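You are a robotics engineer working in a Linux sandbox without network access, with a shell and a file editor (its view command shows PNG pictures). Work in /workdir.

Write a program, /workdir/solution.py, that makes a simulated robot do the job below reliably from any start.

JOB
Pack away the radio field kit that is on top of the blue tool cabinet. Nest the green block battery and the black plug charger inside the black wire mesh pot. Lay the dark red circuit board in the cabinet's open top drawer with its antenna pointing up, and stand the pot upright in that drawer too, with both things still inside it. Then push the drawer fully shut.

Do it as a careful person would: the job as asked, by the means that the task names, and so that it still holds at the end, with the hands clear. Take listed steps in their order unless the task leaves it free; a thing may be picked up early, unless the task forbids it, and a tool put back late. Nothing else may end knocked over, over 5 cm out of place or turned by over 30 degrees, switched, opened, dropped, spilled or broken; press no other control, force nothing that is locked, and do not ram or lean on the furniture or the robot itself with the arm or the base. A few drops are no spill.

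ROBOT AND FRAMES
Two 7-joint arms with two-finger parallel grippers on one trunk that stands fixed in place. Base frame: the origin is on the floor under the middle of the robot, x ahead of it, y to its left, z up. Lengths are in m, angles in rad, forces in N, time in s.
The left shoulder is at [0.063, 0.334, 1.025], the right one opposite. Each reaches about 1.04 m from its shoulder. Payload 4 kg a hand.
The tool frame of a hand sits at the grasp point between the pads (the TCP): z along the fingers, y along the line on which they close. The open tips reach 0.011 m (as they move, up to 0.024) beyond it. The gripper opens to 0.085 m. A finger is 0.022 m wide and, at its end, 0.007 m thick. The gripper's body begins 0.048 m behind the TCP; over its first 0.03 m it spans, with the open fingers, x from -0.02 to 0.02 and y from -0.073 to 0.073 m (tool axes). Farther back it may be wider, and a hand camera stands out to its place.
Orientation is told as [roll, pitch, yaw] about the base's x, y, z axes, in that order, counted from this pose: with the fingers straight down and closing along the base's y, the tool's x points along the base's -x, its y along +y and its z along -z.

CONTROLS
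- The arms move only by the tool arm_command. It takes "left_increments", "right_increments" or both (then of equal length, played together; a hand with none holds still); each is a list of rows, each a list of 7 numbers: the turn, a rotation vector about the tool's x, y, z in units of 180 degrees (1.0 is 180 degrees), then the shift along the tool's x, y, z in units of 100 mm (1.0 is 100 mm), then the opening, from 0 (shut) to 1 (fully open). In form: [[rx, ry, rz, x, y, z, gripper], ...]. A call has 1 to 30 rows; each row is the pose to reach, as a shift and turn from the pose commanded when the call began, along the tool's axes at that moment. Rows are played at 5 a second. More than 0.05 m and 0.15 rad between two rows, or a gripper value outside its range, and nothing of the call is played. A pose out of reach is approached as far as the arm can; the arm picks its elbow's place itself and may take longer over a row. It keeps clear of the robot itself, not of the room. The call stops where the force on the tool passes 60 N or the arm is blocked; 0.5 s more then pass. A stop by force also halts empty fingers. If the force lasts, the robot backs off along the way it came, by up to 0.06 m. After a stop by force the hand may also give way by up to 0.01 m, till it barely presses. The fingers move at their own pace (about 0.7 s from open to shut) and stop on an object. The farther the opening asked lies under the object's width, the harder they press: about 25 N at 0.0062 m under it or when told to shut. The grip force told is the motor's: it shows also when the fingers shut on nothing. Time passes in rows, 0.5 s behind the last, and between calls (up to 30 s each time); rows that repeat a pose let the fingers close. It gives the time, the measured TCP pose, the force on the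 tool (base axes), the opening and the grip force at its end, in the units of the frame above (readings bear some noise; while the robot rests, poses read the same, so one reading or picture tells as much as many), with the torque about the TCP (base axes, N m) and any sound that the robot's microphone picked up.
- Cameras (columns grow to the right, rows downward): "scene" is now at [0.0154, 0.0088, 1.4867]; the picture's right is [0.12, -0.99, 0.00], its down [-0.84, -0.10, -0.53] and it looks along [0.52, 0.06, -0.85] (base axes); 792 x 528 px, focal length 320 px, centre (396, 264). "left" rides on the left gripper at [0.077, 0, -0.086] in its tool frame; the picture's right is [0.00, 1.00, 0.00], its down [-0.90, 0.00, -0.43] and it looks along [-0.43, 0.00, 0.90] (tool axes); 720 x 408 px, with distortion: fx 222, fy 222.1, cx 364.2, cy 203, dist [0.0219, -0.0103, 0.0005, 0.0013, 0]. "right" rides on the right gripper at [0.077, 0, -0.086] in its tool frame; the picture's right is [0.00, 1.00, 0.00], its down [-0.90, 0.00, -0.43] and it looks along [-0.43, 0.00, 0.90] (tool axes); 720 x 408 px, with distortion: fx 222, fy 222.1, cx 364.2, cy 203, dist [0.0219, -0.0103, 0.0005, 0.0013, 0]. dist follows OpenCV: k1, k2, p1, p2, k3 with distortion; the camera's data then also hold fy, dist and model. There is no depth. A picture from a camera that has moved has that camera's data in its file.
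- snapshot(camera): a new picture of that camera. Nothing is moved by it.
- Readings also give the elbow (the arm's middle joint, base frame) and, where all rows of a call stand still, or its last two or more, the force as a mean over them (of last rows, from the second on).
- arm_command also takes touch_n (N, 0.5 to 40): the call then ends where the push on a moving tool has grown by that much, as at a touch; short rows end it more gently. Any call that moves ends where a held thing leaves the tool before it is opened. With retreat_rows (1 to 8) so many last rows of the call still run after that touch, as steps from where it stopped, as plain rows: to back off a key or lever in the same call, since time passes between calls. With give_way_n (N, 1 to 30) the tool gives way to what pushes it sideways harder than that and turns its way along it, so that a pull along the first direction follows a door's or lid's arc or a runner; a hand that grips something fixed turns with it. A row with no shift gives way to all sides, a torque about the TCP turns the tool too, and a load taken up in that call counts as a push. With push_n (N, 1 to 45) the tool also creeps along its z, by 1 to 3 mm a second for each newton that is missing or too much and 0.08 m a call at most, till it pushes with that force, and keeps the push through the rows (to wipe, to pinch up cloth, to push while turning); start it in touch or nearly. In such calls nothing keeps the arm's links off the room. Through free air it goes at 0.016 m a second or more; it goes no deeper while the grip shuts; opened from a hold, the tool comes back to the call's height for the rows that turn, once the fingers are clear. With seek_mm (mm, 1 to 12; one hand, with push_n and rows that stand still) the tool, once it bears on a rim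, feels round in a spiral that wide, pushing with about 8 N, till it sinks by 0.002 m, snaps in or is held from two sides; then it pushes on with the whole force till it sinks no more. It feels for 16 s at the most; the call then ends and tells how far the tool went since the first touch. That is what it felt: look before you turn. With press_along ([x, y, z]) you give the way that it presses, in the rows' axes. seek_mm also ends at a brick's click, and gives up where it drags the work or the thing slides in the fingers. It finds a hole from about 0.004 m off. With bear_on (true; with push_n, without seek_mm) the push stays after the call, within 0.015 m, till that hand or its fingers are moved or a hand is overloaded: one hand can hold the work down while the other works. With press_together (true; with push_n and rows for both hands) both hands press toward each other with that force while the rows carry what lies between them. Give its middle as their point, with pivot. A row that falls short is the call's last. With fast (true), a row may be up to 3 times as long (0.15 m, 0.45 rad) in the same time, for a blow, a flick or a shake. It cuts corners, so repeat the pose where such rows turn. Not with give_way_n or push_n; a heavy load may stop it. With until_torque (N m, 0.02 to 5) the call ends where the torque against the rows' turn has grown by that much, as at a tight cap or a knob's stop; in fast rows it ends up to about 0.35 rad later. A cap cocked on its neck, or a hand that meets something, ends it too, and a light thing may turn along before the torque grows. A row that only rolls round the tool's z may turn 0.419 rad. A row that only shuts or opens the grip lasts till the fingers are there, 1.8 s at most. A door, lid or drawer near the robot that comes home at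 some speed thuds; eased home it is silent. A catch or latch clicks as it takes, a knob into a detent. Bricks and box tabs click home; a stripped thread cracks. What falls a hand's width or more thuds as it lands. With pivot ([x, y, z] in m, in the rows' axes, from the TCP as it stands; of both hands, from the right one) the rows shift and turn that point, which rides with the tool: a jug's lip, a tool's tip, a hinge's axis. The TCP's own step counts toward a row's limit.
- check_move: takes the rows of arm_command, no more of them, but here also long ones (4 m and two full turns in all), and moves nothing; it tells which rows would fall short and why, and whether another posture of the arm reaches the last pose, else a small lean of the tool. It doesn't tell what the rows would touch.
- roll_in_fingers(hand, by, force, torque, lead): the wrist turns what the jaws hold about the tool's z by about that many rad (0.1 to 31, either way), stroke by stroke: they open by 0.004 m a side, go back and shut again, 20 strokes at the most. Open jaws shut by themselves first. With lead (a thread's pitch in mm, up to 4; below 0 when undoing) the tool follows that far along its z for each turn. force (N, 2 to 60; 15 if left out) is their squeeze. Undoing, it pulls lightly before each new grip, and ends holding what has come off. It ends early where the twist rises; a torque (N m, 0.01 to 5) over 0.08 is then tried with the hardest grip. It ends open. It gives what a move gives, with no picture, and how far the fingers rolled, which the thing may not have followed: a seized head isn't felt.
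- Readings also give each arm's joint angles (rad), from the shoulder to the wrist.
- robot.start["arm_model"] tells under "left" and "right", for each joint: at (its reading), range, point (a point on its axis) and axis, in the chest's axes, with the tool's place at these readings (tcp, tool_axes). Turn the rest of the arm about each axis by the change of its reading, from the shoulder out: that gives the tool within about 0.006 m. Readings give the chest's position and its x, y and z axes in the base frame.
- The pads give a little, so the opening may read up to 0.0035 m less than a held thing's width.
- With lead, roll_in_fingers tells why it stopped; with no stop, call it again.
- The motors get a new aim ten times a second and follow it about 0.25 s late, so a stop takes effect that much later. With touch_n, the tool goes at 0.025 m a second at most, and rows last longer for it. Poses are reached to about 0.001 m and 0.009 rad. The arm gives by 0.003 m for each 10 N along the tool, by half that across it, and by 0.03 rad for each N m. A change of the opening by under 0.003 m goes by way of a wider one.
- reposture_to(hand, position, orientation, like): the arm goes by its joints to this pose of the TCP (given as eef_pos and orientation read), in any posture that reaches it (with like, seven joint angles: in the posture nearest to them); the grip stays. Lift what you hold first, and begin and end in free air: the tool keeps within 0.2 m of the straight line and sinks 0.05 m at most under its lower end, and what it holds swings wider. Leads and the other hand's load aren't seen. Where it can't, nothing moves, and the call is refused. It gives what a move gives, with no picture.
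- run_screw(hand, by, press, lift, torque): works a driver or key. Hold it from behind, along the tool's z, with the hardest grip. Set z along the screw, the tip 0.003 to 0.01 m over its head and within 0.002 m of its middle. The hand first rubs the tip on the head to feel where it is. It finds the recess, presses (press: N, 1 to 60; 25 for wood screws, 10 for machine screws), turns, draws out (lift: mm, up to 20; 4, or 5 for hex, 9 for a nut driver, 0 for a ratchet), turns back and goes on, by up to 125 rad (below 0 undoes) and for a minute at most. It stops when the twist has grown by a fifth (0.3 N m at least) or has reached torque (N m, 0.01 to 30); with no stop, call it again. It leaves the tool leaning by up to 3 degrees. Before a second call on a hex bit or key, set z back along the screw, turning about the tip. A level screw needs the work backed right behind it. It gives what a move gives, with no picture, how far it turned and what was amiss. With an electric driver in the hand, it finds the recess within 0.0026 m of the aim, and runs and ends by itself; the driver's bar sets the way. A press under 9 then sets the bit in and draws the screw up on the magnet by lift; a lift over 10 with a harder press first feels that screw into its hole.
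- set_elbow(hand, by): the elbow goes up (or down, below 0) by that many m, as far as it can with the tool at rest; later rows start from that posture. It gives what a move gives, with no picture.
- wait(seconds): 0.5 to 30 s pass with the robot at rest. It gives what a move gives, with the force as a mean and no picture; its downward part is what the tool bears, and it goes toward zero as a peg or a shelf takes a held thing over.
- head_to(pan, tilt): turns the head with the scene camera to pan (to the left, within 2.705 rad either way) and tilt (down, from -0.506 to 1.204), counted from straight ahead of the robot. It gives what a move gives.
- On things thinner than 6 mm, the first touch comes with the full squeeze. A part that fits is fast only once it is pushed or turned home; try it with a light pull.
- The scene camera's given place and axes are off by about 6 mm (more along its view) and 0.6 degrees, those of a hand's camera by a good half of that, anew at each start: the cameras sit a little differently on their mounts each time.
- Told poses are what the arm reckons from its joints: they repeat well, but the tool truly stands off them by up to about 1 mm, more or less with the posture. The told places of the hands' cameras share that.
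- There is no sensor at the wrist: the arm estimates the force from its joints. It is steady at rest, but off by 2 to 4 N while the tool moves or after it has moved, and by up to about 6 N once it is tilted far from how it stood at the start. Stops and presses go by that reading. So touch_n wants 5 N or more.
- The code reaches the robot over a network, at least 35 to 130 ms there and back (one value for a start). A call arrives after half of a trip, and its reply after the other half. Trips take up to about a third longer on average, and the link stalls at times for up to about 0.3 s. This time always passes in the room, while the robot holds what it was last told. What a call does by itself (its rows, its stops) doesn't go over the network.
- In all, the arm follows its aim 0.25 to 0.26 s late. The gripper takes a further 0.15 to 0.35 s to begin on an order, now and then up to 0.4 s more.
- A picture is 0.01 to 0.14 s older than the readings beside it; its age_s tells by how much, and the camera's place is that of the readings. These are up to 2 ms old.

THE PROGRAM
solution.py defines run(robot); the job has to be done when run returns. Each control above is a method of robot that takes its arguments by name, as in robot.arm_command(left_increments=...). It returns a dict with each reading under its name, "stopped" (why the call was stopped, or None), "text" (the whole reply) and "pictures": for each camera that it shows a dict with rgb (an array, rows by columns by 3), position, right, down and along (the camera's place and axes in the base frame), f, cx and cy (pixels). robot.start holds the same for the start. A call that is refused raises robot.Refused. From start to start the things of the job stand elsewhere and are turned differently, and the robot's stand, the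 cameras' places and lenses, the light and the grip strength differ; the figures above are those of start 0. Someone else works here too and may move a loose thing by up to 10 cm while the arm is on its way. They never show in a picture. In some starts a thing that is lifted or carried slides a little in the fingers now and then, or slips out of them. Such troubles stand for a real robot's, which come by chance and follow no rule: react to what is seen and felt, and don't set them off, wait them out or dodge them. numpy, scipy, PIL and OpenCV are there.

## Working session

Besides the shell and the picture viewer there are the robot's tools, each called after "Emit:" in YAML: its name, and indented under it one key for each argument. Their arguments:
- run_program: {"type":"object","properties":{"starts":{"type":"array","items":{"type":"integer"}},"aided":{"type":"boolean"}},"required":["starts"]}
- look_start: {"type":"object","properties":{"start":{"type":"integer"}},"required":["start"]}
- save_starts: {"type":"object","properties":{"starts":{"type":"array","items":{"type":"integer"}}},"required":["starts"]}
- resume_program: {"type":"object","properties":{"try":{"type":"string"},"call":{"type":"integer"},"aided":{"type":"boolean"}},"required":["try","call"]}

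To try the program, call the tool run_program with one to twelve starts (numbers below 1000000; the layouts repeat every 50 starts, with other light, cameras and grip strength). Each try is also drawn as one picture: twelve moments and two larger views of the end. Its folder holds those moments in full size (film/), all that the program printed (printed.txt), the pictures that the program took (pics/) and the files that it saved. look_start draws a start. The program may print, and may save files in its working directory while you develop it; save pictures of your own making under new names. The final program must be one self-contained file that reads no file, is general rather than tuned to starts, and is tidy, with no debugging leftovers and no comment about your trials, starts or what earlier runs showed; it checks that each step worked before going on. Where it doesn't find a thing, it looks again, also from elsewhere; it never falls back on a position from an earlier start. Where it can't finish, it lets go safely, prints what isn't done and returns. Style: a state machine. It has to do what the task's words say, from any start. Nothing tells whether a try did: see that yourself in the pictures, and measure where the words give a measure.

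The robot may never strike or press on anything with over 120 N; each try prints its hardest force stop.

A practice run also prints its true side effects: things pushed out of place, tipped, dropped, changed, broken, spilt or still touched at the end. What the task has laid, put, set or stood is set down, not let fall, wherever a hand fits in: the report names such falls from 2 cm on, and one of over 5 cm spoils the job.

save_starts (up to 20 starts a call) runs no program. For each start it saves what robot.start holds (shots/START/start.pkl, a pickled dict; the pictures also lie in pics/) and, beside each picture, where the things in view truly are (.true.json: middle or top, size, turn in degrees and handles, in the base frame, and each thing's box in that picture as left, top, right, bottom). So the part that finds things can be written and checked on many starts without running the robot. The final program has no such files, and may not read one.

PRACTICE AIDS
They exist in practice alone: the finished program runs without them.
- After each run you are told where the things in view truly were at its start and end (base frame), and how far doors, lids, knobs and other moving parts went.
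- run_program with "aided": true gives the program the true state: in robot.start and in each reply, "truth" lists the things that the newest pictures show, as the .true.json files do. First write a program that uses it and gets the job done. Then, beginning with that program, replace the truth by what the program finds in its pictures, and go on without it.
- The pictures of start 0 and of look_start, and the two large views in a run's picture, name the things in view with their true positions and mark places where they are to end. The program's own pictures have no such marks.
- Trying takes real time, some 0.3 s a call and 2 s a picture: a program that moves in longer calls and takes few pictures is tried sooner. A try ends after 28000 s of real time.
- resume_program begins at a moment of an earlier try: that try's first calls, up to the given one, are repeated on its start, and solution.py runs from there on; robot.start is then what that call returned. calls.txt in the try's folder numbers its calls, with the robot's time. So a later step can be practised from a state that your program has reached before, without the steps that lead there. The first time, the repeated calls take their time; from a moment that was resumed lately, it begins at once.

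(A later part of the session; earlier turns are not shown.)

View /workdir/v/a.png

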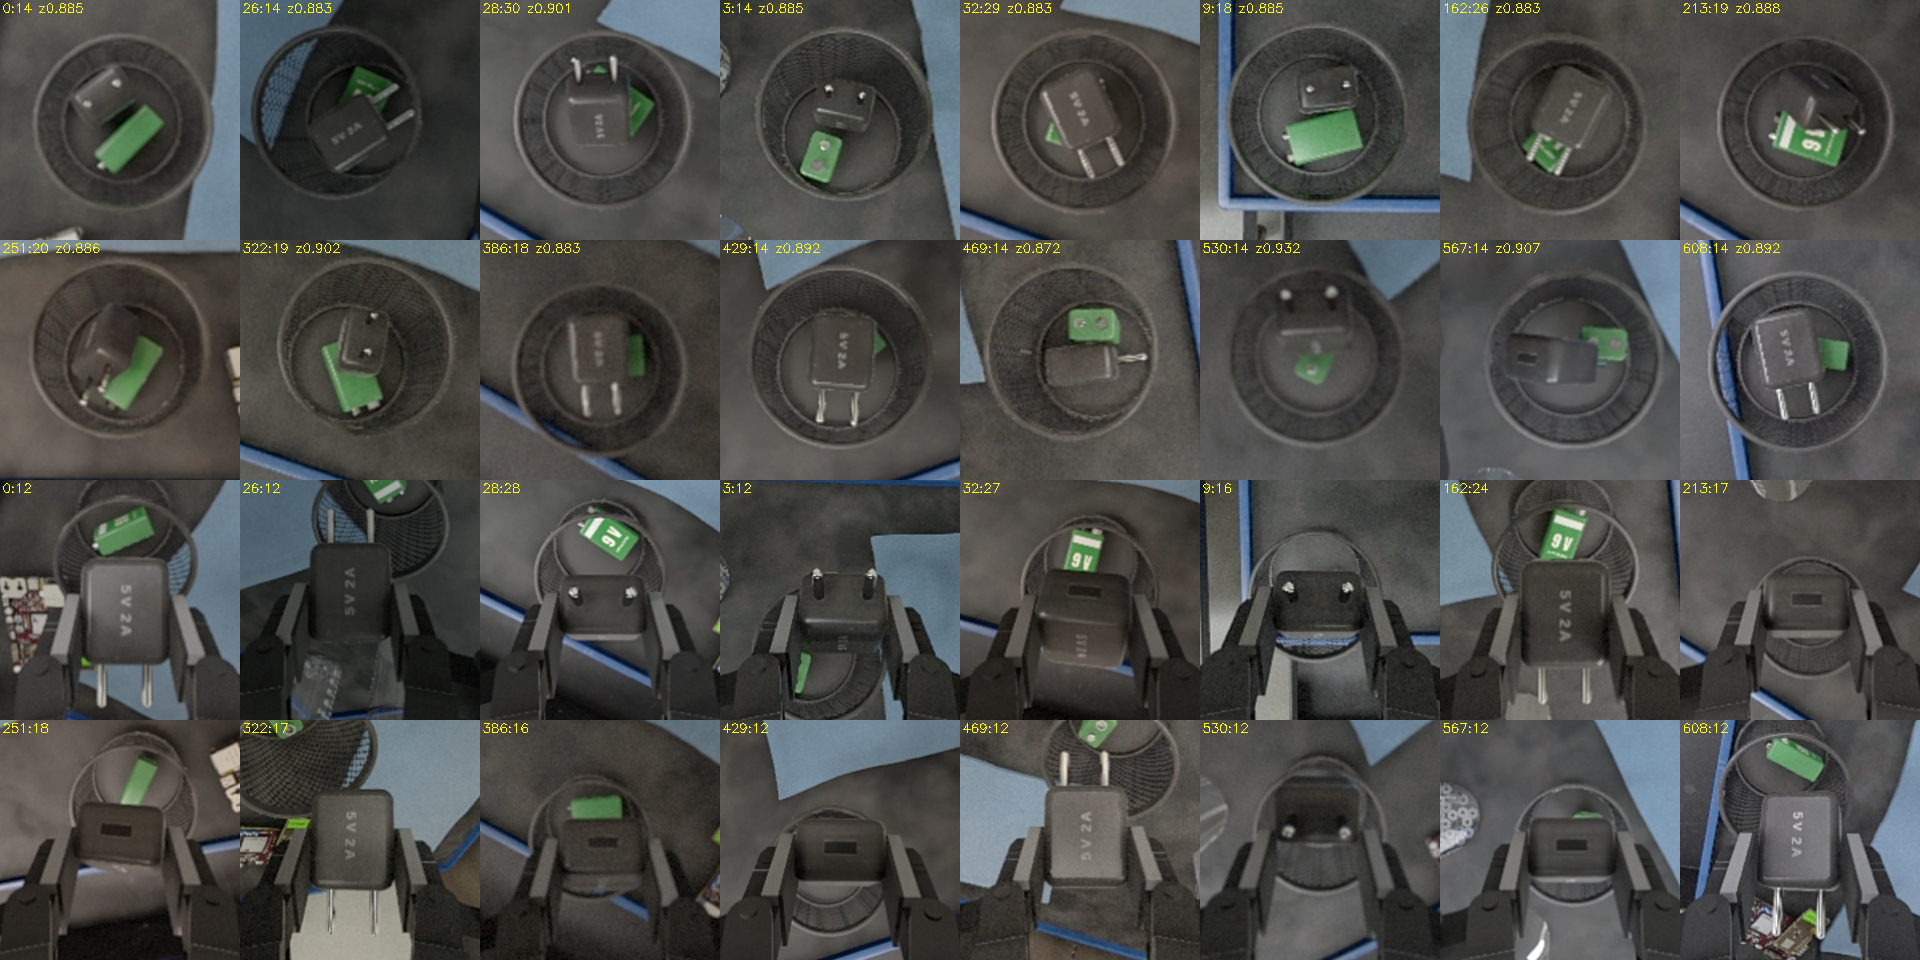

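```bash
cd /workdir && ls . src dev runs && cat src/10_model.py
```

```text
.:
__pycache__
dev
mont.py
pics
runs
shots
solution.py
src
start0
tab.py
tab2.py
v

dev:
aided_eyes.py
aided_tail.py
ba.py
base.py
build_aided.sh
cal0.npy
cam.py
data.py
drw.py
e1.py
e2.py
e3.py
e4.py
e5.py
e6.py
hand.py
hand2.py
hand3.py
lip.py
mont.py
t1.py
t2.py
t3.py
t4.py
t5.py
truthroom.py

runs:
003_start0
004_start0
005_start0
006_start0
007_start0
008_start0
009_start0
010_start23
010_start26
010_start28
010_start3
010_start32
010_start9
011_start32
012_start9
013_start9
014_start125
014_start162
014_start213
014_start251
014_start322
014_start386
014_start429
014_start469
014_start530
014_start567
014_start608
014_start73

src:
10_model.py
20_plan.py
40_arm.py
50_job.py
"""Pack the radio field kit into the top drawer of the blue tool cabinet.

A state machine (class Job) looks at the cabinet, nests the battery and the charger in the
pot, lays the board in the drawer, stands the pot beside it and pushes the drawer shut.
Everything is located in the cameras' pictures; only the sizes of the robot, the furniture
and the things are built in. Poses are 4 x 4 matrices in the base frame, in m and rad.
"""
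from collections import Counter
from dataclasses import dataclass, field, replace
from enum import Enum, auto
from itertools import product

import cv2
import numpy as np
from scipy.optimize import least_squares, minimize
from scipy.spatial.transform import Rotation

# ---------------------------------------------------------------------------- geometry

X, Y, Z = np.eye(3)
DEG = np.pi / 180


def shift(offset):
    """The translation(s) by offset."""
    offset = np.asarray(offset, float)
    pose = np.tile(np.eye(4), offset.shape[:-1] + (1, 1))
    pose[..., :3, 3] = offset
    return pose


def turn(axis, angle=1.0):
    """The rotation(s) by angle about axis."""
    vector = np.asarray(angle, float)[..., None] * axis
    pose = shift(np.zeros_like(vector))
    matrices = Rotation.from_rotvec(vector.reshape(-1, 3)).as_matrix()
    pose[..., :3, :3] = matrices.reshape(vector.shape[:-1] + (3, 3))
    return pose


def inverse(pose):
    return np.linalg.inv(pose)


def place(pose):
    return pose[..., :3, 3]


def axes_of(pose):
    """The pose(s) moved to the origin."""
    return shift(-place(pose)) @ pose


def carry(pose, points):
    """The points (n x 3) as seen from outside the pose(s)."""
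    return points @ np.swapaxes(pose[..., :3, :3], -1, -2) + pose[..., None, :3, 3]


def rotation_vector(pose):
    return Rotation.from_matrix(pose[..., :3, :3]).as_rotvec()


def length(vector):
    return np.linalg.norm(vector, axis=-1)


def difference(first, second):
    """How far apart two poses are, and by how much they are turned against each other."""
    return length(place(first) - place(second)), length(rotation_vector(inverse(first) @ second))


def levelled(pose):
    """The pose's axes, turned the shortest way until one of them is upright."""
    steepest = pose[:3, np.abs(pose[2, :3]).argmax()]
    up = steepest * np.sign(steepest[2])
    return turn(unit(np.cross(up, Z)), np.arccos(min(up[2], 1))) @ axes_of(pose)


def unit(vector):
    return vector / np.maximum(length(vector), 1e-9)[..., None]


def grid(*ranges):
    """All combinations of the values, as one array for each range."""
    return [values.ravel() for values in np.meshgrid(*ranges, indexing="ij")]


def ring(radius, height, count):
    angle = np.linspace(0, 2 * np.pi, count, endpoint=False)
    return np.stack([radius * np.cos(angle), radius * np.sin(angle), 0 * angle + height], -1)


def wrap(angle):
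    return (angle + np.pi) % (2 * np.pi) - np.pi


@dataclass
class Box:
    low: tuple
    high: tuple

    @property
    def middle(self):
        return (np.array(self.low) + self.high) / 2

    @property
    def half(self):
        return (np.array(self.high) - self.low) / 2

    def points(self):
        return np.array(list(product(*zip(self.low, self.high))))

    def edge_points(self, spacing=0.02):
        steps = [np.linspace(a, b, int((b - a) / spacing) + 2) for a, b in zip(self.low, self.high)]
        points = np.stack(grid(*steps), -1)
        return points[np.isclose(np.abs(points - self.middle), self.half).sum(1) >= 2]

    def distance(self, points):
        over = np.abs(points - self.middle) - self.half
        return length(np.maximum(over, 0)) + np.minimum(over.max(-1), 0)


@dataclass
class Tube:
    """An upright cylinder about the z axis; solid if inner is 0."""
    inner: float
    outer: float
    low: float
    high: float

    def points(self):
        return np.vstack([ring(self.outer, z, 16) for z in (self.low, self.high)])

    def edge_points(self, spacing=0.05):
        heights = np.linspace(self.low, self.high, int((self.high - self.low) / spacing) + 2)
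        return np.vstack([ring(self.outer, z, 12) for z in heights])

    def distance(self, points):
        radius = length(points[..., :2])
        across = np.maximum(radius - self.outer, self.inner - radius if self.inner else -1)
        along = np.maximum(points[..., 2] - self.high, self.low - points[..., 2])
        outside = np.hypot(np.maximum(across, 0), np.maximum(along, 0))
        return outside + np.minimum(np.maximum(across, along), 0)


@dataclass
class Body:
    """A rigid set of boxes and tubes at a pose."""
    parts: list
    pose: np.ndarray = field(default_factory=lambda: np.eye(4))

    def distance(self, points):
        own = (points - place(self.pose)) @ self.pose[:3, :3]
        return np.min([part.distance(own) for part in self.parts], axis=0)


def clearance(bodies, poses, balls):
    """For each pose, the least gap between the balls (x, y, z, radius) on it and the bodies."""
    centres = carry(poses, balls[:, :3])
    return np.min([(body.distance(centres) - balls[:, 3]).min(-1) for body in bodies], axis=0)


# ---------------------------------------------------------------------------- the things

BATTERY, CHARGER, BOARD, POT = "battery", "charger", "circuit board", "pot"
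POT_INNER, POT_OUTER, POT_HEIGHT, POT_FLOOR = 0.036, 0.040, 0.098, 0.004
BEAKER_RADIUS, BEAKER_HEIGHT = 0.035, 0.095

SHAPES = {
    BATTERY: [Box((-0.013, -0.009, -0.024), (0.013, 0.009, 0.021)),
              Box((-0.010, -0.004, 0.021), (0.010, 0.004, 0.024))],
    CHARGER: [Box((-0.031, -0.018, -0.012), (0.012, 0.018, 0.012)),
              Box((0.012, -0.0115, -0.002), (0.031, 0.0115, 0.002))],
    BOARD: [Box((-0.0305, -0.058, -0.008), (0.0305, 0.058, -0.0005)),  # the board itself
            Box((0.010, 0.035, -0.001), (0.028, 0.057, 0.014)),        # its network jack
            Box((-0.0305, -0.058, -0.001), (-0.008, 0.058, 0.007)),    # its buttons
            Box((-0.009, -0.050, -0.001), (0.057, -0.019, 0.013)),     # the radio module
            Box((0.033, -0.045, 0.013), (0.042, -0.036, 0.062))],      # the antenna
    POT: [Tube(POT_INNER, POT_OUTER, -POT_HEIGHT / 2, POT_HEIGHT / 2),
          Tube(0, POT_OUTER, -POT_HEIGHT / 2, POT_FLOOR - POT_HEIGHT / 2)],
}


def outline(name):
    """Points that span the thing, in its own frame."""
    return np.vstack([part.points() for part in SHAPES[name]])


def lowest(name, pose):
    return carry(pose, outline(name))[..., 2].min(-1)


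def resting(name, pose, level):
    """The pose(s), raised or lowered so that the thing stands on that level."""
    return shift((level - lowest(name, pose))[..., None] * Z) @ pose


# ---------------------------------------------------------------------------- the cabinet
# Its frame lies on the floor under the middle of its top, with x toward its back.

TOP, LIP_TOP, DRAWER_FLOOR, DRAWER_TOP, HANDLE_HEIGHT = 0.85, 0.8605, 0.706, 0.821, 0.803
MAT_HALF, TOP_HALF = np.array([0.222, 0.322]), np.array([0.230, 0.330])
DRAWER_HALF, PANEL_HALF, PANEL_THICKNESS, HANDLE_DEPTH = 0.29, 0.305, 0.016, 0.033
SIDE_WALL, BACK_WALL = -0.49, 0.24
GAP = 0.004  # the least room that any planned move leaves


def furniture(drawer_out):
    """The cabinet, its drawer and what adjoins it; fingertips may come close to the floors."""
    (x, y), (mat_x, mat_y) = TOP_HALF, MAT_HALF
    panel = -x - drawer_out
    parts = [Box((-x, -y, DRAWER_TOP), (x, y, TOP - GAP)),
             Box((panel, -y, 0), (x, y, DRAWER_FLOOR - GAP)),
             Box((panel, -PANEL_HALF, 0), (panel + PANEL_THICKNESS, PANEL_HALF, DRAWER_TOP)),
             Box((panel - HANDLE_DEPTH, -PANEL_HALF, 0.79), (panel, PANEL_HALF, DRAWER_TOP - GAP)),
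             Box((-2, -2, 0), (1, SIDE_WALL + 0.02, 3)),
             Box((BACK_WALL, -2, 0), (1, 2, 3)),
             Box((-2, y + 0.03, 0), (1, 2, 0.90))]
    for sign in (-1, 1):
        xs, ys = sorted([sign * mat_x, sign * x]), sorted([sign * mat_y, sign * y])
        sides = sorted([sign * DRAWER_HALF, sign * y])
        parts += [Box((xs[0], -y, DRAWER_TOP), (xs[1], y, LIP_TOP)),
                  Box((-x, ys[0], DRAWER_TOP), (x, ys[1], LIP_TOP)),
                  Box((panel, sides[0], 0), (x, sides[1], DRAWER_TOP))]
    return parts


# ---------------------------------------------------------------------------- the robot

SIDES = ("left", "right")
MIRROR = {"left": np.eye(4), "right": np.diag([1.0, -1.0, 1.0, 1.0])}
SHOULDER = np.array([0.06, 0.33, 1.025])
UPPER_ARM, FOREARM, HAND = 0.4208, 0.3143, 0.3097
FULL_OPENING = 0.085
FINGERS_DOWN = np.diag([-1.0, 1.0, -1.0, 1.0])
HAND_CAMERA = shift([0.077, 0, -0.086]) @ turn(Y, -25.5 * DEG) @ turn(Z, 90 * DEG)
TRUNK = Body([Box((-0.2, -0.46, 0), (0.16, 0.46, 0.92)), Box((-0.2, -0.09, 0), (0.10, 0.09, 1.7))])


def posture(side, pose):
    """The joint angles that reach the pose(s) with the elbow up, and how far the wrist is out."""
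    pose = MIRROR[side] @ pose @ MIRROR[side]
    wrist = place(pose) - HAND * pose[..., :3, 2] - SHOULDER
    reach = length(wrist)
    span = np.clip(reach, 0.15, UPPER_ARM + FOREARM - 1e-4)
    heading = np.arctan2(wrist[..., 1], wrist[..., 0])
    bend = np.arccos((span ** 2 - UPPER_ARM ** 2 - FOREARM ** 2) / (2 * UPPER_ARM * FOREARM))
    lean = (np.arccos(wrist[..., 2] / reach)
            - np.arccos((span ** 2 + UPPER_ARM ** 2 - FOREARM ** 2) / (2 * span * UPPER_ARM)))
    hand = turn(Y, -lean - bend) @ turn(Z, -heading) @ pose
    joints = [-heading, lean, 0 * lean, bend, np.arctan2(hand[..., 1, 2], hand[..., 0, 2]),
              np.arccos(np.clip(hand[..., 2, 2], -1, 1)), np.arctan2(-hand[..., 2, 1], hand[..., 2, 0])]
    return np.stack(joints, -1), reach


def tool_pose(side, joints):
    """The pose(s) of the tool at these joint angles."""
    q = np.moveaxis(joints, -1, 0)
    pose = (shift(SHOULDER) @ turn(Z, -q[0]) @ turn(Y, q[1]) @ turn(Z, q[2]) @ shift(UPPER_ARM * Z)
            @ turn(Y, q[3]) @ turn(Z, q[4]) @ shift(FOREARM * Z)
            @ turn(Y, q[5]) @ turn(Z, q[6] + np.pi) @ shift(HAND * Z))
    return MIRROR[side] @ pose @ MIRROR[side]


def elbow_place(side, pose):
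    """Where the elbow is when it is held up."""
    heading, lean = posture(side, pose)[0][:2]
    return place(MIRROR[side] @ shift(SHOULDER) @ turn(Z, -heading) @ turn(Y, lean) @ shift(UPPER_ARM * Z))


def strain(side, pose):
    """0 for pose(s) that the arm takes with ease, rising toward its limits, infinite beyond."""
    joints, reach = posture(side, pose)
    q = np.abs(np.moveaxis(joints, -1, 0))
    used = np.stack([(reach - 0.69) / 0.041, (q[0] - 1.3) / 0.6, (q[3] - 2.15) / 0.27, (q[4] - 1.3) / 0.7,
                     (q[5] - 1.8) / 0.19, (0.6 - q[5]) / 0.35, (q[6] - 2.3) / 0.55])
    return np.where(used.max(0) > 1, np.inf, (np.maximum(used, 0) ** 2).sum(0))


def fingertip(opening):
    """How far the fingertips reach beyond the TCP."""
    return np.sqrt(0.0575 ** 2 - (opening / 2 - 0.0057) ** 2) - 0.0332


PAD_BALLS = 16  # so many of the hand's balls, the first ones, make up the fingers' ends


def hand_balls(opening):
    """Balls (x, y, z, radius) that cover the hand and the wrist, in the tool frame."""
    tip, half = fingertip(opening), opening / 2
    finger = [(0.004, 0.004, 0.004), (0.004, 0.013, 0.004), (0.0045, 0.022, 0.0045), (0.006, 0.031, 0.005),
              (0.010, 0.043, 0.007), (0.022, 0.051, 0.009)]
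    balls = [(x, sign * (half + out), tip - back, radius)
             for out, back, radius in finger for sign in (-1, 1) for x in (-0.007, 0.007)]
    for sign in (-1, 1):
        balls += [(0, sign * (half + 0.007), tip - 0.060, 0.019), (0, sign * (0.5 * half + 0.036), tip - 0.072, 0.016),
                  (0, sign * (0.15 * half + 0.049), tip - 0.092, 0.016)]
    balls += [(0, 0, -0.072, 0.026), (0, 0, -0.10, 0.042), (0, 0, -0.135, 0.047), (0, 0, -0.17, 0.048),
              (0, 0, -0.21, 0.048), (0, 0, -0.26, 0.05), (0, 0, -HAND, 0.06),
              (0.055, 0, -0.12, 0.02), (0.056, 0, -0.148, 0.023)]
    for sign in (-1, 1):
        balls += [(0.083, sign * 0.008, -0.099, 0.027), (0.056, sign * 0.03, -0.148, 0.024),
                  (-0.046, sign * 0.008, -0.101, 0.017), (-0.046, sign * 0.008, -0.12, 0.017)]
    return np.array(balls)


HAND_BALLS = len(hand_balls(0))
```

```bash
cd /workdir && cat src/20_plan.py
```

```text
# ---------------------------------------------------------------------------- planning

TRAVEL_GAP = 0.02   # room kept on the way from one place to another
APPROACH = 0.06     # the straight last stretch toward a grasp
LET_GO = 0.005      # the fingers open by this much more than a thing's width to release it
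SHALLOW = 0.012     # a grip no deeper than this keeps to the middle of the thing
PUSH_START = 0.025  # the fingertips begin so far before the drawer's handle
FAIR_GRASP, FAIR_ENDING = 8.0, 10.0  # costs beyond which a first move is worth its trouble
RIM_WIDTH = POT_OUTER - POT_INNER
# The part that is taken, the thing's axis along which the fingers close, their depth and a cost.
GRIPS = {BATTERY: [(0, 1, 0.022, 0), (0, 0, 0.022, 0), (0, 1, 0.014, 3), (0, 0, 0.014, 3)],
         CHARGER: [(0, 1, 0.020, 0), (0, 2, 0.020, 0), (0, 1, 0.0093, 9)],
         BOARD: [(0, 0, 0.0055, 0), (1, 1, 0.010, 2)]}
# A slanted grasp lets a small thing hang deep into the pot and pass its rim with room to spare.
BEST_SLANT = {BATTERY: 40 * DEG, CHARGER: 45 * DEG, BOARD: 0, POT: 0}


@dataclass
class Room:
    """What is known of the workplace."""
    cabinet: np.ndarray = None
    drawer_out: float = 0.0
    things: dict = field(default_factory=dict)   # the poses of those that are not in the pot
    nested: set = field(default_factory=set)
    beakers: list = field(default_factory=list)
    cloth: Body = None
    hands: dict = field(default_factory=dict)

    def obstacles(self, side, without=(), lidded=False):
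        """All that this hand has to keep clear of; lidded counts the pot as solid."""
        bodies = [Body(furniture(self.drawer_out), self.cabinet), TRUNK]
        bodies += [Body([Tube(0, BEAKER_RADIUS + 0.002, TOP, TOP + BEAKER_HEIGHT + 0.001)], shift([*spot, 0]))
                   for spot in self.beakers]
        bodies += [Body([Box((-0.06, -0.07, -HAND - 0.05), (0.10, 0.07, 0.02))], pose)
                   for other, pose in self.hands.items() if other != side]
        for name, pose in self.things.items():
            if name not in without:
                solid = [Tube(0, POT_OUTER, -POT_HEIGHT / 2, POT_HEIGHT / 2)]
                bodies.append(Body(solid if name == POT and lidded else SHAPES[name], pose))
        return bodies + ([self.cloth] if self.cloth else [])

    def in_drawer(self, name):
        if name not in self.things:
            return False
        x, y, _ = place(inverse(self.cabinet) @ self.things[name])
        return (x > -TOP_HALF[0] - self.drawer_out and abs(y) < DRAWER_HALF
                and abs(lowest(name, self.things[name]) - DRAWER_FLOOR) < 0.02)


@dataclass
class Grasp:
    name: str
    side: str
    pose: np.ndarray      # the tool when the fingers shut
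    hold: np.ndarray      # the thing in the tool frame once they have
    width: float
    opening: float        # the fingers on the way in
    cost: float

    @property
    def ready(self):
        return self.pose @ shift(-APPROACH * Z)

    def balls(self, opening=None):
        """The hand with the thing in it."""
        load = carry(self.hold, np.vstack([part.edge_points() for part in SHAPES[self.name]]))
        return np.vstack([hand_balls(opening or self.width), np.c_[load, np.zeros(len(load))]])


def line(start, end, step=0.008, angle=0.06):
    """Poses from start to end, evenly spaced, both included."""
    offset, vector = place(end) - place(start), rotation_vector(inverse(start) @ end)
    count = int(max(length(offset) / step, length(vector) / angle)) + 2
    share = np.linspace(0, 1, count)
    return shift(share[:, None] * offset) @ start @ turn(vector, share)


def passable(side, poses, balls, bodies, gap):
    """Whether the arm can follow the poses without a flip, keeping the gap."""
    if not np.isfinite(strain(side, poses[difference(poses[0], poses)[0] > 0.015])).all():
        return False
    if np.abs(np.diff(posture(side, poses)[0], axis=0)).max(initial=0) > 0.6:
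        return False
    return clearance(bodies, poses, balls).min() >= gap


def sweeps(side, start, end, upright):
    """Ways across from start to end, before any obstacle is considered."""
    offset = place(end) - place(start)
    if upright:
        yaw = rotation_vector(end @ inverse(start))[2]
        for angle in (yaw, yaw - 2 * np.pi * np.sign(yaw)):
            share = np.linspace(0, 1, int(length(offset) / 0.015 + abs(angle) / 0.12) + 2)
            early, late = np.minimum(2 * share, 1), np.maximum(2 * share - 1, 0)
            for moved, turned in ((share, share), (early, late), (late, early)):
                yield shift(place(start) + moved[:, None] * offset) @ turn(Z, turned * angle) @ axes_of(start)
        return
    first, last = posture(side, start)[0], posture(side, end)[0]
    share = np.linspace(0, 1, int(max(length(offset) / 0.015, np.abs(last - first).max() / 0.08)) + 2)[:, None]
    poses = tool_pose(side, first + share * (last - first))
    yield shift(place(start) + share * offset) @ axes_of(poses)
    yield poses


def route(side, start, end, balls, bodies, loaded=False, upright=False):
    """Legs (lists of poses) from start to end that pass over everything, or None.

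    A load is kept as low as its way allows, so that it has not far to fall if it slips.
    """
    gap = min(GAP, clearance(bodies, np.array([start, end]), balls).min()) - 0.001
    lifts = np.arange(0, 0.25, 0.01)
    for back in (0, 0.03, 0.07, 0.12):
        out = start @ shift(-back * Z)
        for poses in sweeps(side, out, end, upright):
            if loaded:
                bottom = (carry(poses, balls[:, :3])[..., 2] - balls[:, 3]).min(-1)
                poses = shift((TOP + TRAVEL_GAP - bottom)[:, None] * Z) @ poses
            if not np.isfinite(strain(side, poses)).all():
                continue
            raised = shift(lifts[:, None, None] * Z) @ poses
            blocked = clearance(bodies, raised, balls) < TRAVEL_GAP
            need = np.pad((blocked * (lifts[:, None] + 0.01)).max(0), 1, mode="edge")
            poses = shift(np.max([need[:-2], need[1:-1], need[2:]], axis=0)[:, None] * Z) @ poses
            across = np.concatenate([line(a, b, 0.02, 0.12)[:-1] for a, b in zip(poses, poses[1:])] + [poses[-1:]])
            legs = [np.concatenate([line(start, out), line(out, poses[0])]), across, line(poses[-1], end)]
            if passable(side, np.concatenate(legs), balls, bodies, gap):
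                return legs
    return None


def grip_lines(name, pose):
    """Yields where the fingers can take the thing.

    Each is a point on its top, the closing direction, the width, how far the pads may go
    along it and below it, and a cost.
    """
    if name == POT:
        for out, (depth, cost) in product(ring(1, 0, 18), [(0.026, 0), (0.017, 3)]):
            rim = place(pose) + (POT_OUTER - RIM_WIDTH / 2) * out + POT_HEIGHT / 2 * Z
            yield rim, out, RIM_WIDTH, -0.008, depth, cost
        return
    axes = pose[:3, :3].T
    for index, axis, depth, cost in GRIPS[name]:
        part = SHAPES[name][index]
        if abs(axes[axis, 2]) < 0.5:
            top = carry(pose, part.middle[None])[0] + np.abs(axes[:, 2]) @ part.half * Z
            closing = unit(axes[axis] * (1, 1, 0))
            spare = max(np.abs(axes @ np.cross(closing, Z)) @ part.half - 0.012, 0)
            if name == BOARD and index == 0:
                top += 0.004 * axes[1]
            yield top, closing, 2 * part.half[axis], spare * (name != BOARD and depth > SHALLOW), depth, cost


def grasp_choices(name, pose):
    """Tool poses round the thing, the same as if square to it, the widths and the costs."""
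    small = name in (BATTERY, CHARGER)
    leans = np.arange(-21, 22, 7) * DEG if small else [0.0]
    skews = np.arange(-40, 41, 10) * DEG if small else [0.0]
    flip, slant, lean, skew = grid([0, np.pi], np.arange(-67.5, 68, 7.5) * DEG, leans, skews)
    choices = []
    for top, closing, width, spare, depth, extra in grip_lines(name, pose):
        best = BEST_SLANT[name] if depth > SHALLOW else 0
        cost = ((np.abs(slant) - best) / (25 * DEG)) ** 2 + (lean / (5 * DEG)) ** 2 + (skew / (7 * DEG)) ** 2
        heading = turn(Z, np.arctan2(closing[1], closing[0]) - np.pi / 2)
        upright = turn(Y, -slant) @ turn(Z, flip) @ FINGERS_DOWN
        square, actual = heading @ upright, heading @ turn(Z, skew) @ turn(X, lean) @ upright
        corner = 0.008 * np.cos(slant) + 0.011 * np.abs(np.sin(slant))
        deepest = np.maximum(top[2] - depth, lowest(name, pose) + 0.0015 + (width / 2 + 0.015) * np.abs(np.sin(lean)))
        point = top - np.outer(np.clip(slant / (45 * DEG), -1, 1) * spare, heading[:3, 0])
        point[:, 2] = deepest + corner
        pad = shift((0.008 - fingertip(width)) * Z)
        choices.append((shift(point) @ actual @ pad, shift(point) @ square @ pad, 0 * cost + width, cost + extra))
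    return [np.concatenate(column) for column in zip(*choices)]


def hidden(room, side, name, tools):
    """Whether something stands between the hand's camera and the thing, for each tool pose."""
    sight = place(tools @ HAND_CAMERA) - place(room.things[name])
    points = place(room.things[name]) + np.linspace(0.25, 1, 8)[:, None, None] * sight
    bodies = room.obstacles(side, without=[name], lidded=True)
    return np.min([body.distance(points).min(0) for body in bodies], axis=0) < 0.012


def grasps(room, name, sides=SIDES, like=None):
    """The reachable, unobstructed grasps of a thing, best first; like is a pose to keep near."""
    pose, found = room.things[name], []
    tools, squares, widths, plain = grasp_choices(name, pose)
    unlike = 0 * plain if like is None else 8 * difference(like, tools)[1] + 100 * difference(like, tools)[0]
    for side, width in product(sides, np.unique(widths)):
        cost = plain + unlike + strain(side, tools) + strain(side, tools @ shift(-APPROACH * Z))
        order = np.array([i for i in np.argsort(cost) if np.isfinite(cost[i]) and widths[i] == width], int)
        if not len(order):
            continue
        shut = clearance(room.obstacles(side, without=[name]), tools[order], hand_balls(width))
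        order, shut = order[shut >= GAP][:150], shut[shut >= GAP][:150]
        if not len(order):
            continue
        cost[order] += 4 * hidden(room, side, name, tools[order] @ shift(-APPROACH * Z))
        way_in = tools[order] @ shift(-np.linspace(0, APPROACH, 5)[:, None, None] * Z)
        for extra, narrowness in ((0.024, 0), (0.016, 0.4), (0.010, 1.5)):
            opening = min(width + extra, FULL_OPENING)
            gap = np.minimum(clearance(room.obstacles(side), way_in, hand_balls(opening)).min(0), shut)
            total = cost[order] + narrowness + (np.maximum(0.008 - gap, 0) / 0.004) ** 2
            found += [(total[k], Grasp(name, side, tools[i], inverse(squares[i]) @ pose, width, opening,
                                       total[k] - unlike[i])) for k, i in enumerate(order) if gap[k] >= GAP]
    return [grasp for _, grasp in sorted(found, key=lambda entry: entry[0])]


def nestings(room, grasp):
    """Ways into the pot for the held thing, best first: the tool's pose over the rim and at the release."""
    pot = place(room.things[POT])
    rim = pot[2] + POT_HEIGHT / 2
    floor = rim - POT_HEIGHT + POT_FLOOR
    outward = unit((pot - MIRROR[grasp.side][:3, :3] @ SHOULDER) * (1, 1, 0))
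    yaw, slant = grid(np.arange(0, 360, 15) * DEG, np.arange(0, 46, 5) * DEG)
    tools = turn(np.cross(outward, Z), slant) @ turn(Z, yaw) @ FINGERS_DOWN
    hand = hand_balls(grasp.width + LET_GO)
    load, fingers = carry(tools @ grasp.hold, outline(grasp.name)), carry(tools, hand[:, :3])

    # Centre what goes in, then lower it until the knuckles are at the rim or the thing at the bottom.
    entering = np.concatenate([load, fingers[:, :PAD_BALLS]], axis=1)[..., :2]
    padding = np.r_[np.zeros(load.shape[1]), hand[:PAD_BALLS, 3]]
    centre = entering.mean(1)
    for step in range(2, 80):
        farthest = (length(entering - centre[:, None]) + padding).argmax(1)
        centre += (entering[np.arange(len(tools)), farthest] - centre) / step
    spare = POT_INNER - (length(entering - centre[:, None]) + padding).max(1)
    inside = np.maximum(POT_INNER - length(fingers[..., :2] - centre[:, None]), 0)
    reach = hand[:, 3] + 0.002
    over_rim = np.where(inside < reach, np.sqrt(np.maximum(reach ** 2 - inside ** 2, 0)) - fingers[..., 2], -1)
    height = np.maximum(rim + over_rim.max(1), floor + 0.001 - load[..., 2].min(1))
    release = shift(np.c_[pot[:2] - centre, height]) @ tools
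    bottom = np.minimum(load[..., 2].min(1), (fingers[..., 2] - hand[:, 3]).min(1))
    above = shift(np.c_[pot[:2] - centre, rim + TRAVEL_GAP - bottom]) @ tools

    held = release @ grasp.hold
    fall = place(held)[:, 2] - floor
    cost = (fall / 0.02 + (np.maximum(0.008 - spare, 0) / 0.003) ** 2 + (slant / (30 * DEG)) ** 2
            + strain(grasp.side, release) + strain(grasp.side, above))
    if grasp.name == BATTERY:  # on its side it leaves the most room for the charger
        cost += 8 * np.maximum(np.abs(held[:, 2, 2]) - np.cos(40 * DEG), 0)
    others = room.obstacles(grasp.side, without=[grasp.name, POT])
    cost[(clearance(others, release, hand) < GAP) | (spare < -0.002)] = np.inf
    return [(cost[i], above[i], release[i]) for i in np.argsort(cost) if np.isfinite(cost[i])]


def settings(room, grasp, spots, level, cost_of):
    """Ways to stand the held thing on one of the spots, best first: the tool's pose above and down."""
    index, yaw = grid(np.arange(len(spots)), np.arange(0, 360, 15) * DEG)
    things = resting(grasp.name, shift(spots[index]) @ turn(Z, yaw) @ levelled(grasp.pose @ grasp.hold), level)
    down = things @ inverse(grasp.hold)
    lift = TOP + TRAVEL_GAP + 0.005 - level
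    above = shift(lift * Z) @ down
    cost = cost_of(things) + strain(grasp.side, down) + strain(grasp.side, above)
    cost += 0.15 * np.abs(posture(grasp.side, down)[0][:, 6] - posture(grasp.side, grasp.pose)[0][6])
    keep = np.argsort(cost)[:min(np.isfinite(cost).sum(), 500)]
    if not len(keep):
        return []
    down, above, cost = down[keep], above[keep], cost[keep]
    # Measured well above the floor, the gap tells how much room there is beside the hand and its load.
    way_down = shift(np.linspace(0.02, lift, 5)[:, None, None] * Z) @ down
    bodies, balls = room.obstacles(grasp.side, without=[grasp.name]), grasp.balls(grasp.width + 2 * LET_GO)
    gap = np.minimum(clearance(bodies, way_down, balls).min(0), clearance(bodies, down, balls[PAD_BALLS:HAND_BALLS]))
    cost = np.where(gap < 2 * GAP, np.inf, cost + (np.maximum(0.022 - gap, 0) / 0.006) ** 2)
    return [(cost[i], above[i], down[i]) for i in np.argsort(cost) if np.isfinite(cost[i])]


def crowding(poses, spots, distance):
    return sum(np.maximum(distance - length(place(poses)[:, :2] - spot[:2]), 0) / 0.03 for spot in spots)


def drawer_places(room, grasp):
    """Ways to set the held thing into the open part of the drawer, away from what is there."""
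    middle = -TOP_HALF[0] - (room.drawer_out - PANEL_THICKNESS) / 2
    x, y = grid(middle + np.linspace(-0.03, 0.03, 5), np.linspace(-0.21, 0.21, 13))
    others = [place(pose) for name, pose in room.things.items() if name != grasp.name and room.in_drawer(name)]

    def cost_of(things):
        sideways = place(inverse(room.cabinet) @ things)[:, 1]
        leaves_room = np.maximum(sideways + 0.13, 0) / 0.05 if grasp.name == BOARD else 0
        way = length(place(things @ inverse(grasp.hold)) - place(grasp.pose))
        return crowding(things, others, 0.2) + leaves_room + 3 * way

    return settings(room, grasp, carry(room.cabinet, np.c_[x, y, 0 * x]), DRAWER_FLOOR, cost_of)


def top_places(room, grasp):
    """Ways to set the held thing on a free, handy spot at the front of the cabinet's top."""
    x, y = grid(np.linspace(-0.165, -0.125, 3), np.linspace(-0.26, 0.26, 27))
    others = [place(pose) for name, pose in room.things.items() if name != grasp.name]

    def cost_of(things):
        points = carry(things, outline(grasp.name))
        margin = 0.012 if grasp.name == POT else 0.025
        inside = (np.abs(carry(inverse(room.cabinet), points)[..., :2]) < MAT_HALF - margin).all((1, 2))
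        if room.cloth:
            inside &= room.cloth.distance(points * (1, 1, 0) + TOP * Z).min(-1) > 0.003
        far = np.min([length((place(things) - MIRROR[side][:3, :3] @ SHOULDER)[:, :2]) for side in SIDES], axis=0)
        cost = crowding(things, others, 0.18) + crowding(things, room.beakers, 0.13) + np.maximum(far - 0.66, 0) / 0.05
        way, angle = difference(grasp.pose, things @ inverse(grasp.hold))
        return np.where(inside, cost + 4 * way + 0.5 * angle, np.inf)

    return settings(room, grasp, carry(room.cabinet, np.c_[x, y, 0 * x]), TOP, cost_of)


@dataclass
class Plan:
    """How a thing is taken, and brought to its goal: nestings, drawer_places or top_places."""
    grasp: Grasp
    goal: object
    cost: float           # of the way it ends
    legs: list            # from the grasp to the pose above the goal
    above: np.ndarray
    down: np.ndarray


def delivery(room, grasp, goal, like=None):
    """The best plan for a thing held so, or None; like is a pose above the goal to keep near."""
    choices = goal(room, grasp)
    if like is not None:
        choices.sort(key=lambda choice: choice[0] + 4 * difference(like, choice[1])[1]
                     + 40 * difference(like, choice[1])[0])
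    bodies = room.obstacles(grasp.side, without=[grasp.name], lidded=True)
    for cost, above, down in choices[:3] + choices[3:60:8]:
        legs = route(grasp.side, grasp.pose, above, grasp.balls(), bodies, loaded=True, upright=goal is not nestings)
        if legs:
            return Plan(grasp, goal, cost, legs, above, down)
    return None


def best_plan(room, name, goal):
    """The best of the plans that begin with clearly different grasps, or None."""
    tried, plans = [], []
    for grasp in grasps(room, name):
        if len(tried) == 10 or (len(tried) >= 4 and plans):
            break
        if all(other.side != grasp.side or difference(other.pose, grasp.pose)[1] > 20 * DEG for other in tried):
            tried.append(grasp)
            plans += filter(None, [delivery(room, grasp, goal)])
    return min(plans, key=lambda plan: plan.grasp.cost + plan.cost, default=None)


def next_plan(room, name, may_move):
    """How to get on with a thing: straight to its goal or, where that is awkward, after a move on the top."""
    goal = drawer_places if name in (BOARD, POT) else nestings

    def awkwardness(plan):
        return max(plan.grasp.cost - FAIR_GRASP, 0) + max(plan.cost - FAIR_ENDING, 0) if plan else np.inf

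    direct = best_plan(room, name, goal)
    if not awkwardness(direct):
        return direct
    aside = best_plan(room, POT, top_places) if goal is nestings and may_move(POT) else None
    if aside:
        moved = replace(room, things={**room.things, POT: aside.down @ aside.grasp.hold})
        if awkwardness(best_plan(moved, name, goal)) < awkwardness(direct) - 3:
            return aside
    if may_move(name) and (not direct or direct.grasp.cost > FAIR_GRASP):
        return best_plan(room, name, top_places) or direct
    return direct


def viewpoints(room, side, target, distance, roll):
    """Tool poses, best first, whose camera looks steeply at the target with the wrist near that roll."""
    outward = unit((target - MIRROR[side][:3, :3] @ SHOULDER) * (1, 1, 0))
    yaw, slant = grid(np.arange(0, 360, 10) * DEG, np.arange(0, 56, 5) * DEG)
    cameras = turn(np.cross(outward, Z), slant) @ turn(Z, yaw) @ FINGERS_DOWN
    tools = shift(target) @ cameras @ shift(-distance * Z) @ inverse(HAND_CAMERA)
    cost = strain(side, tools) + (slant / (15 * DEG)) ** 2 + 2 * np.abs(posture(side, tools)[0][:, 6] - roll)
    cost[clearance(room.obstacles(side), tools, hand_balls(FULL_OPENING)) < TRAVEL_GAP] = np.inf
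    return [tools[i] for i in np.argsort(cost) if np.isfinite(cost[i])]


def pushes(room):
    """Ways to shut the drawer with the fingertips, best first: the hand, its pose before and with the drawer home."""
    y, slant, flip = grid(np.linspace(-0.15, 0.15, 7), np.arange(0, 51, 10) * DEG, [0, np.pi])
    tools = turn(Y, -slant) @ turn(Z, flip) @ FINGERS_DOWN
    corners = carry(tools, np.array([[x, 0, fingertip(0)] for x in (-0.011, 0.011)]))
    foremost = corners[np.arange(len(y)), corners[..., 0].argmax(1)]
    face = np.c_[0 * y - TOP_HALF[0] - HANDLE_DEPTH, y, 0 * y + HANDLE_HEIGHT]
    home = room.cabinet @ shift(face - foremost) @ tools
    before = shift(-(room.drawer_out + PUSH_START) * room.cabinet[:3, 0]) @ home
    found = []
    for side in SIDES:
        cost = strain(side, home) + strain(side, before) + (y / 0.1) ** 2 + ((slant - 30 * DEG) / (20 * DEG)) ** 2
        gap = np.minimum(clearance(room.obstacles(side), before, hand_balls(0)),
                         clearance(replace(room, drawer_out=-0.01).obstacles(side), home, hand_balls(0)))
        found += [(cost[i], side, before[i], home[i]) for i in np.flatnonzero(np.isfinite(cost) & (gap > 2 * GAP))]
    return [entry[1:] for entry in sorted(found, key=lambda entry: entry[0])]
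```

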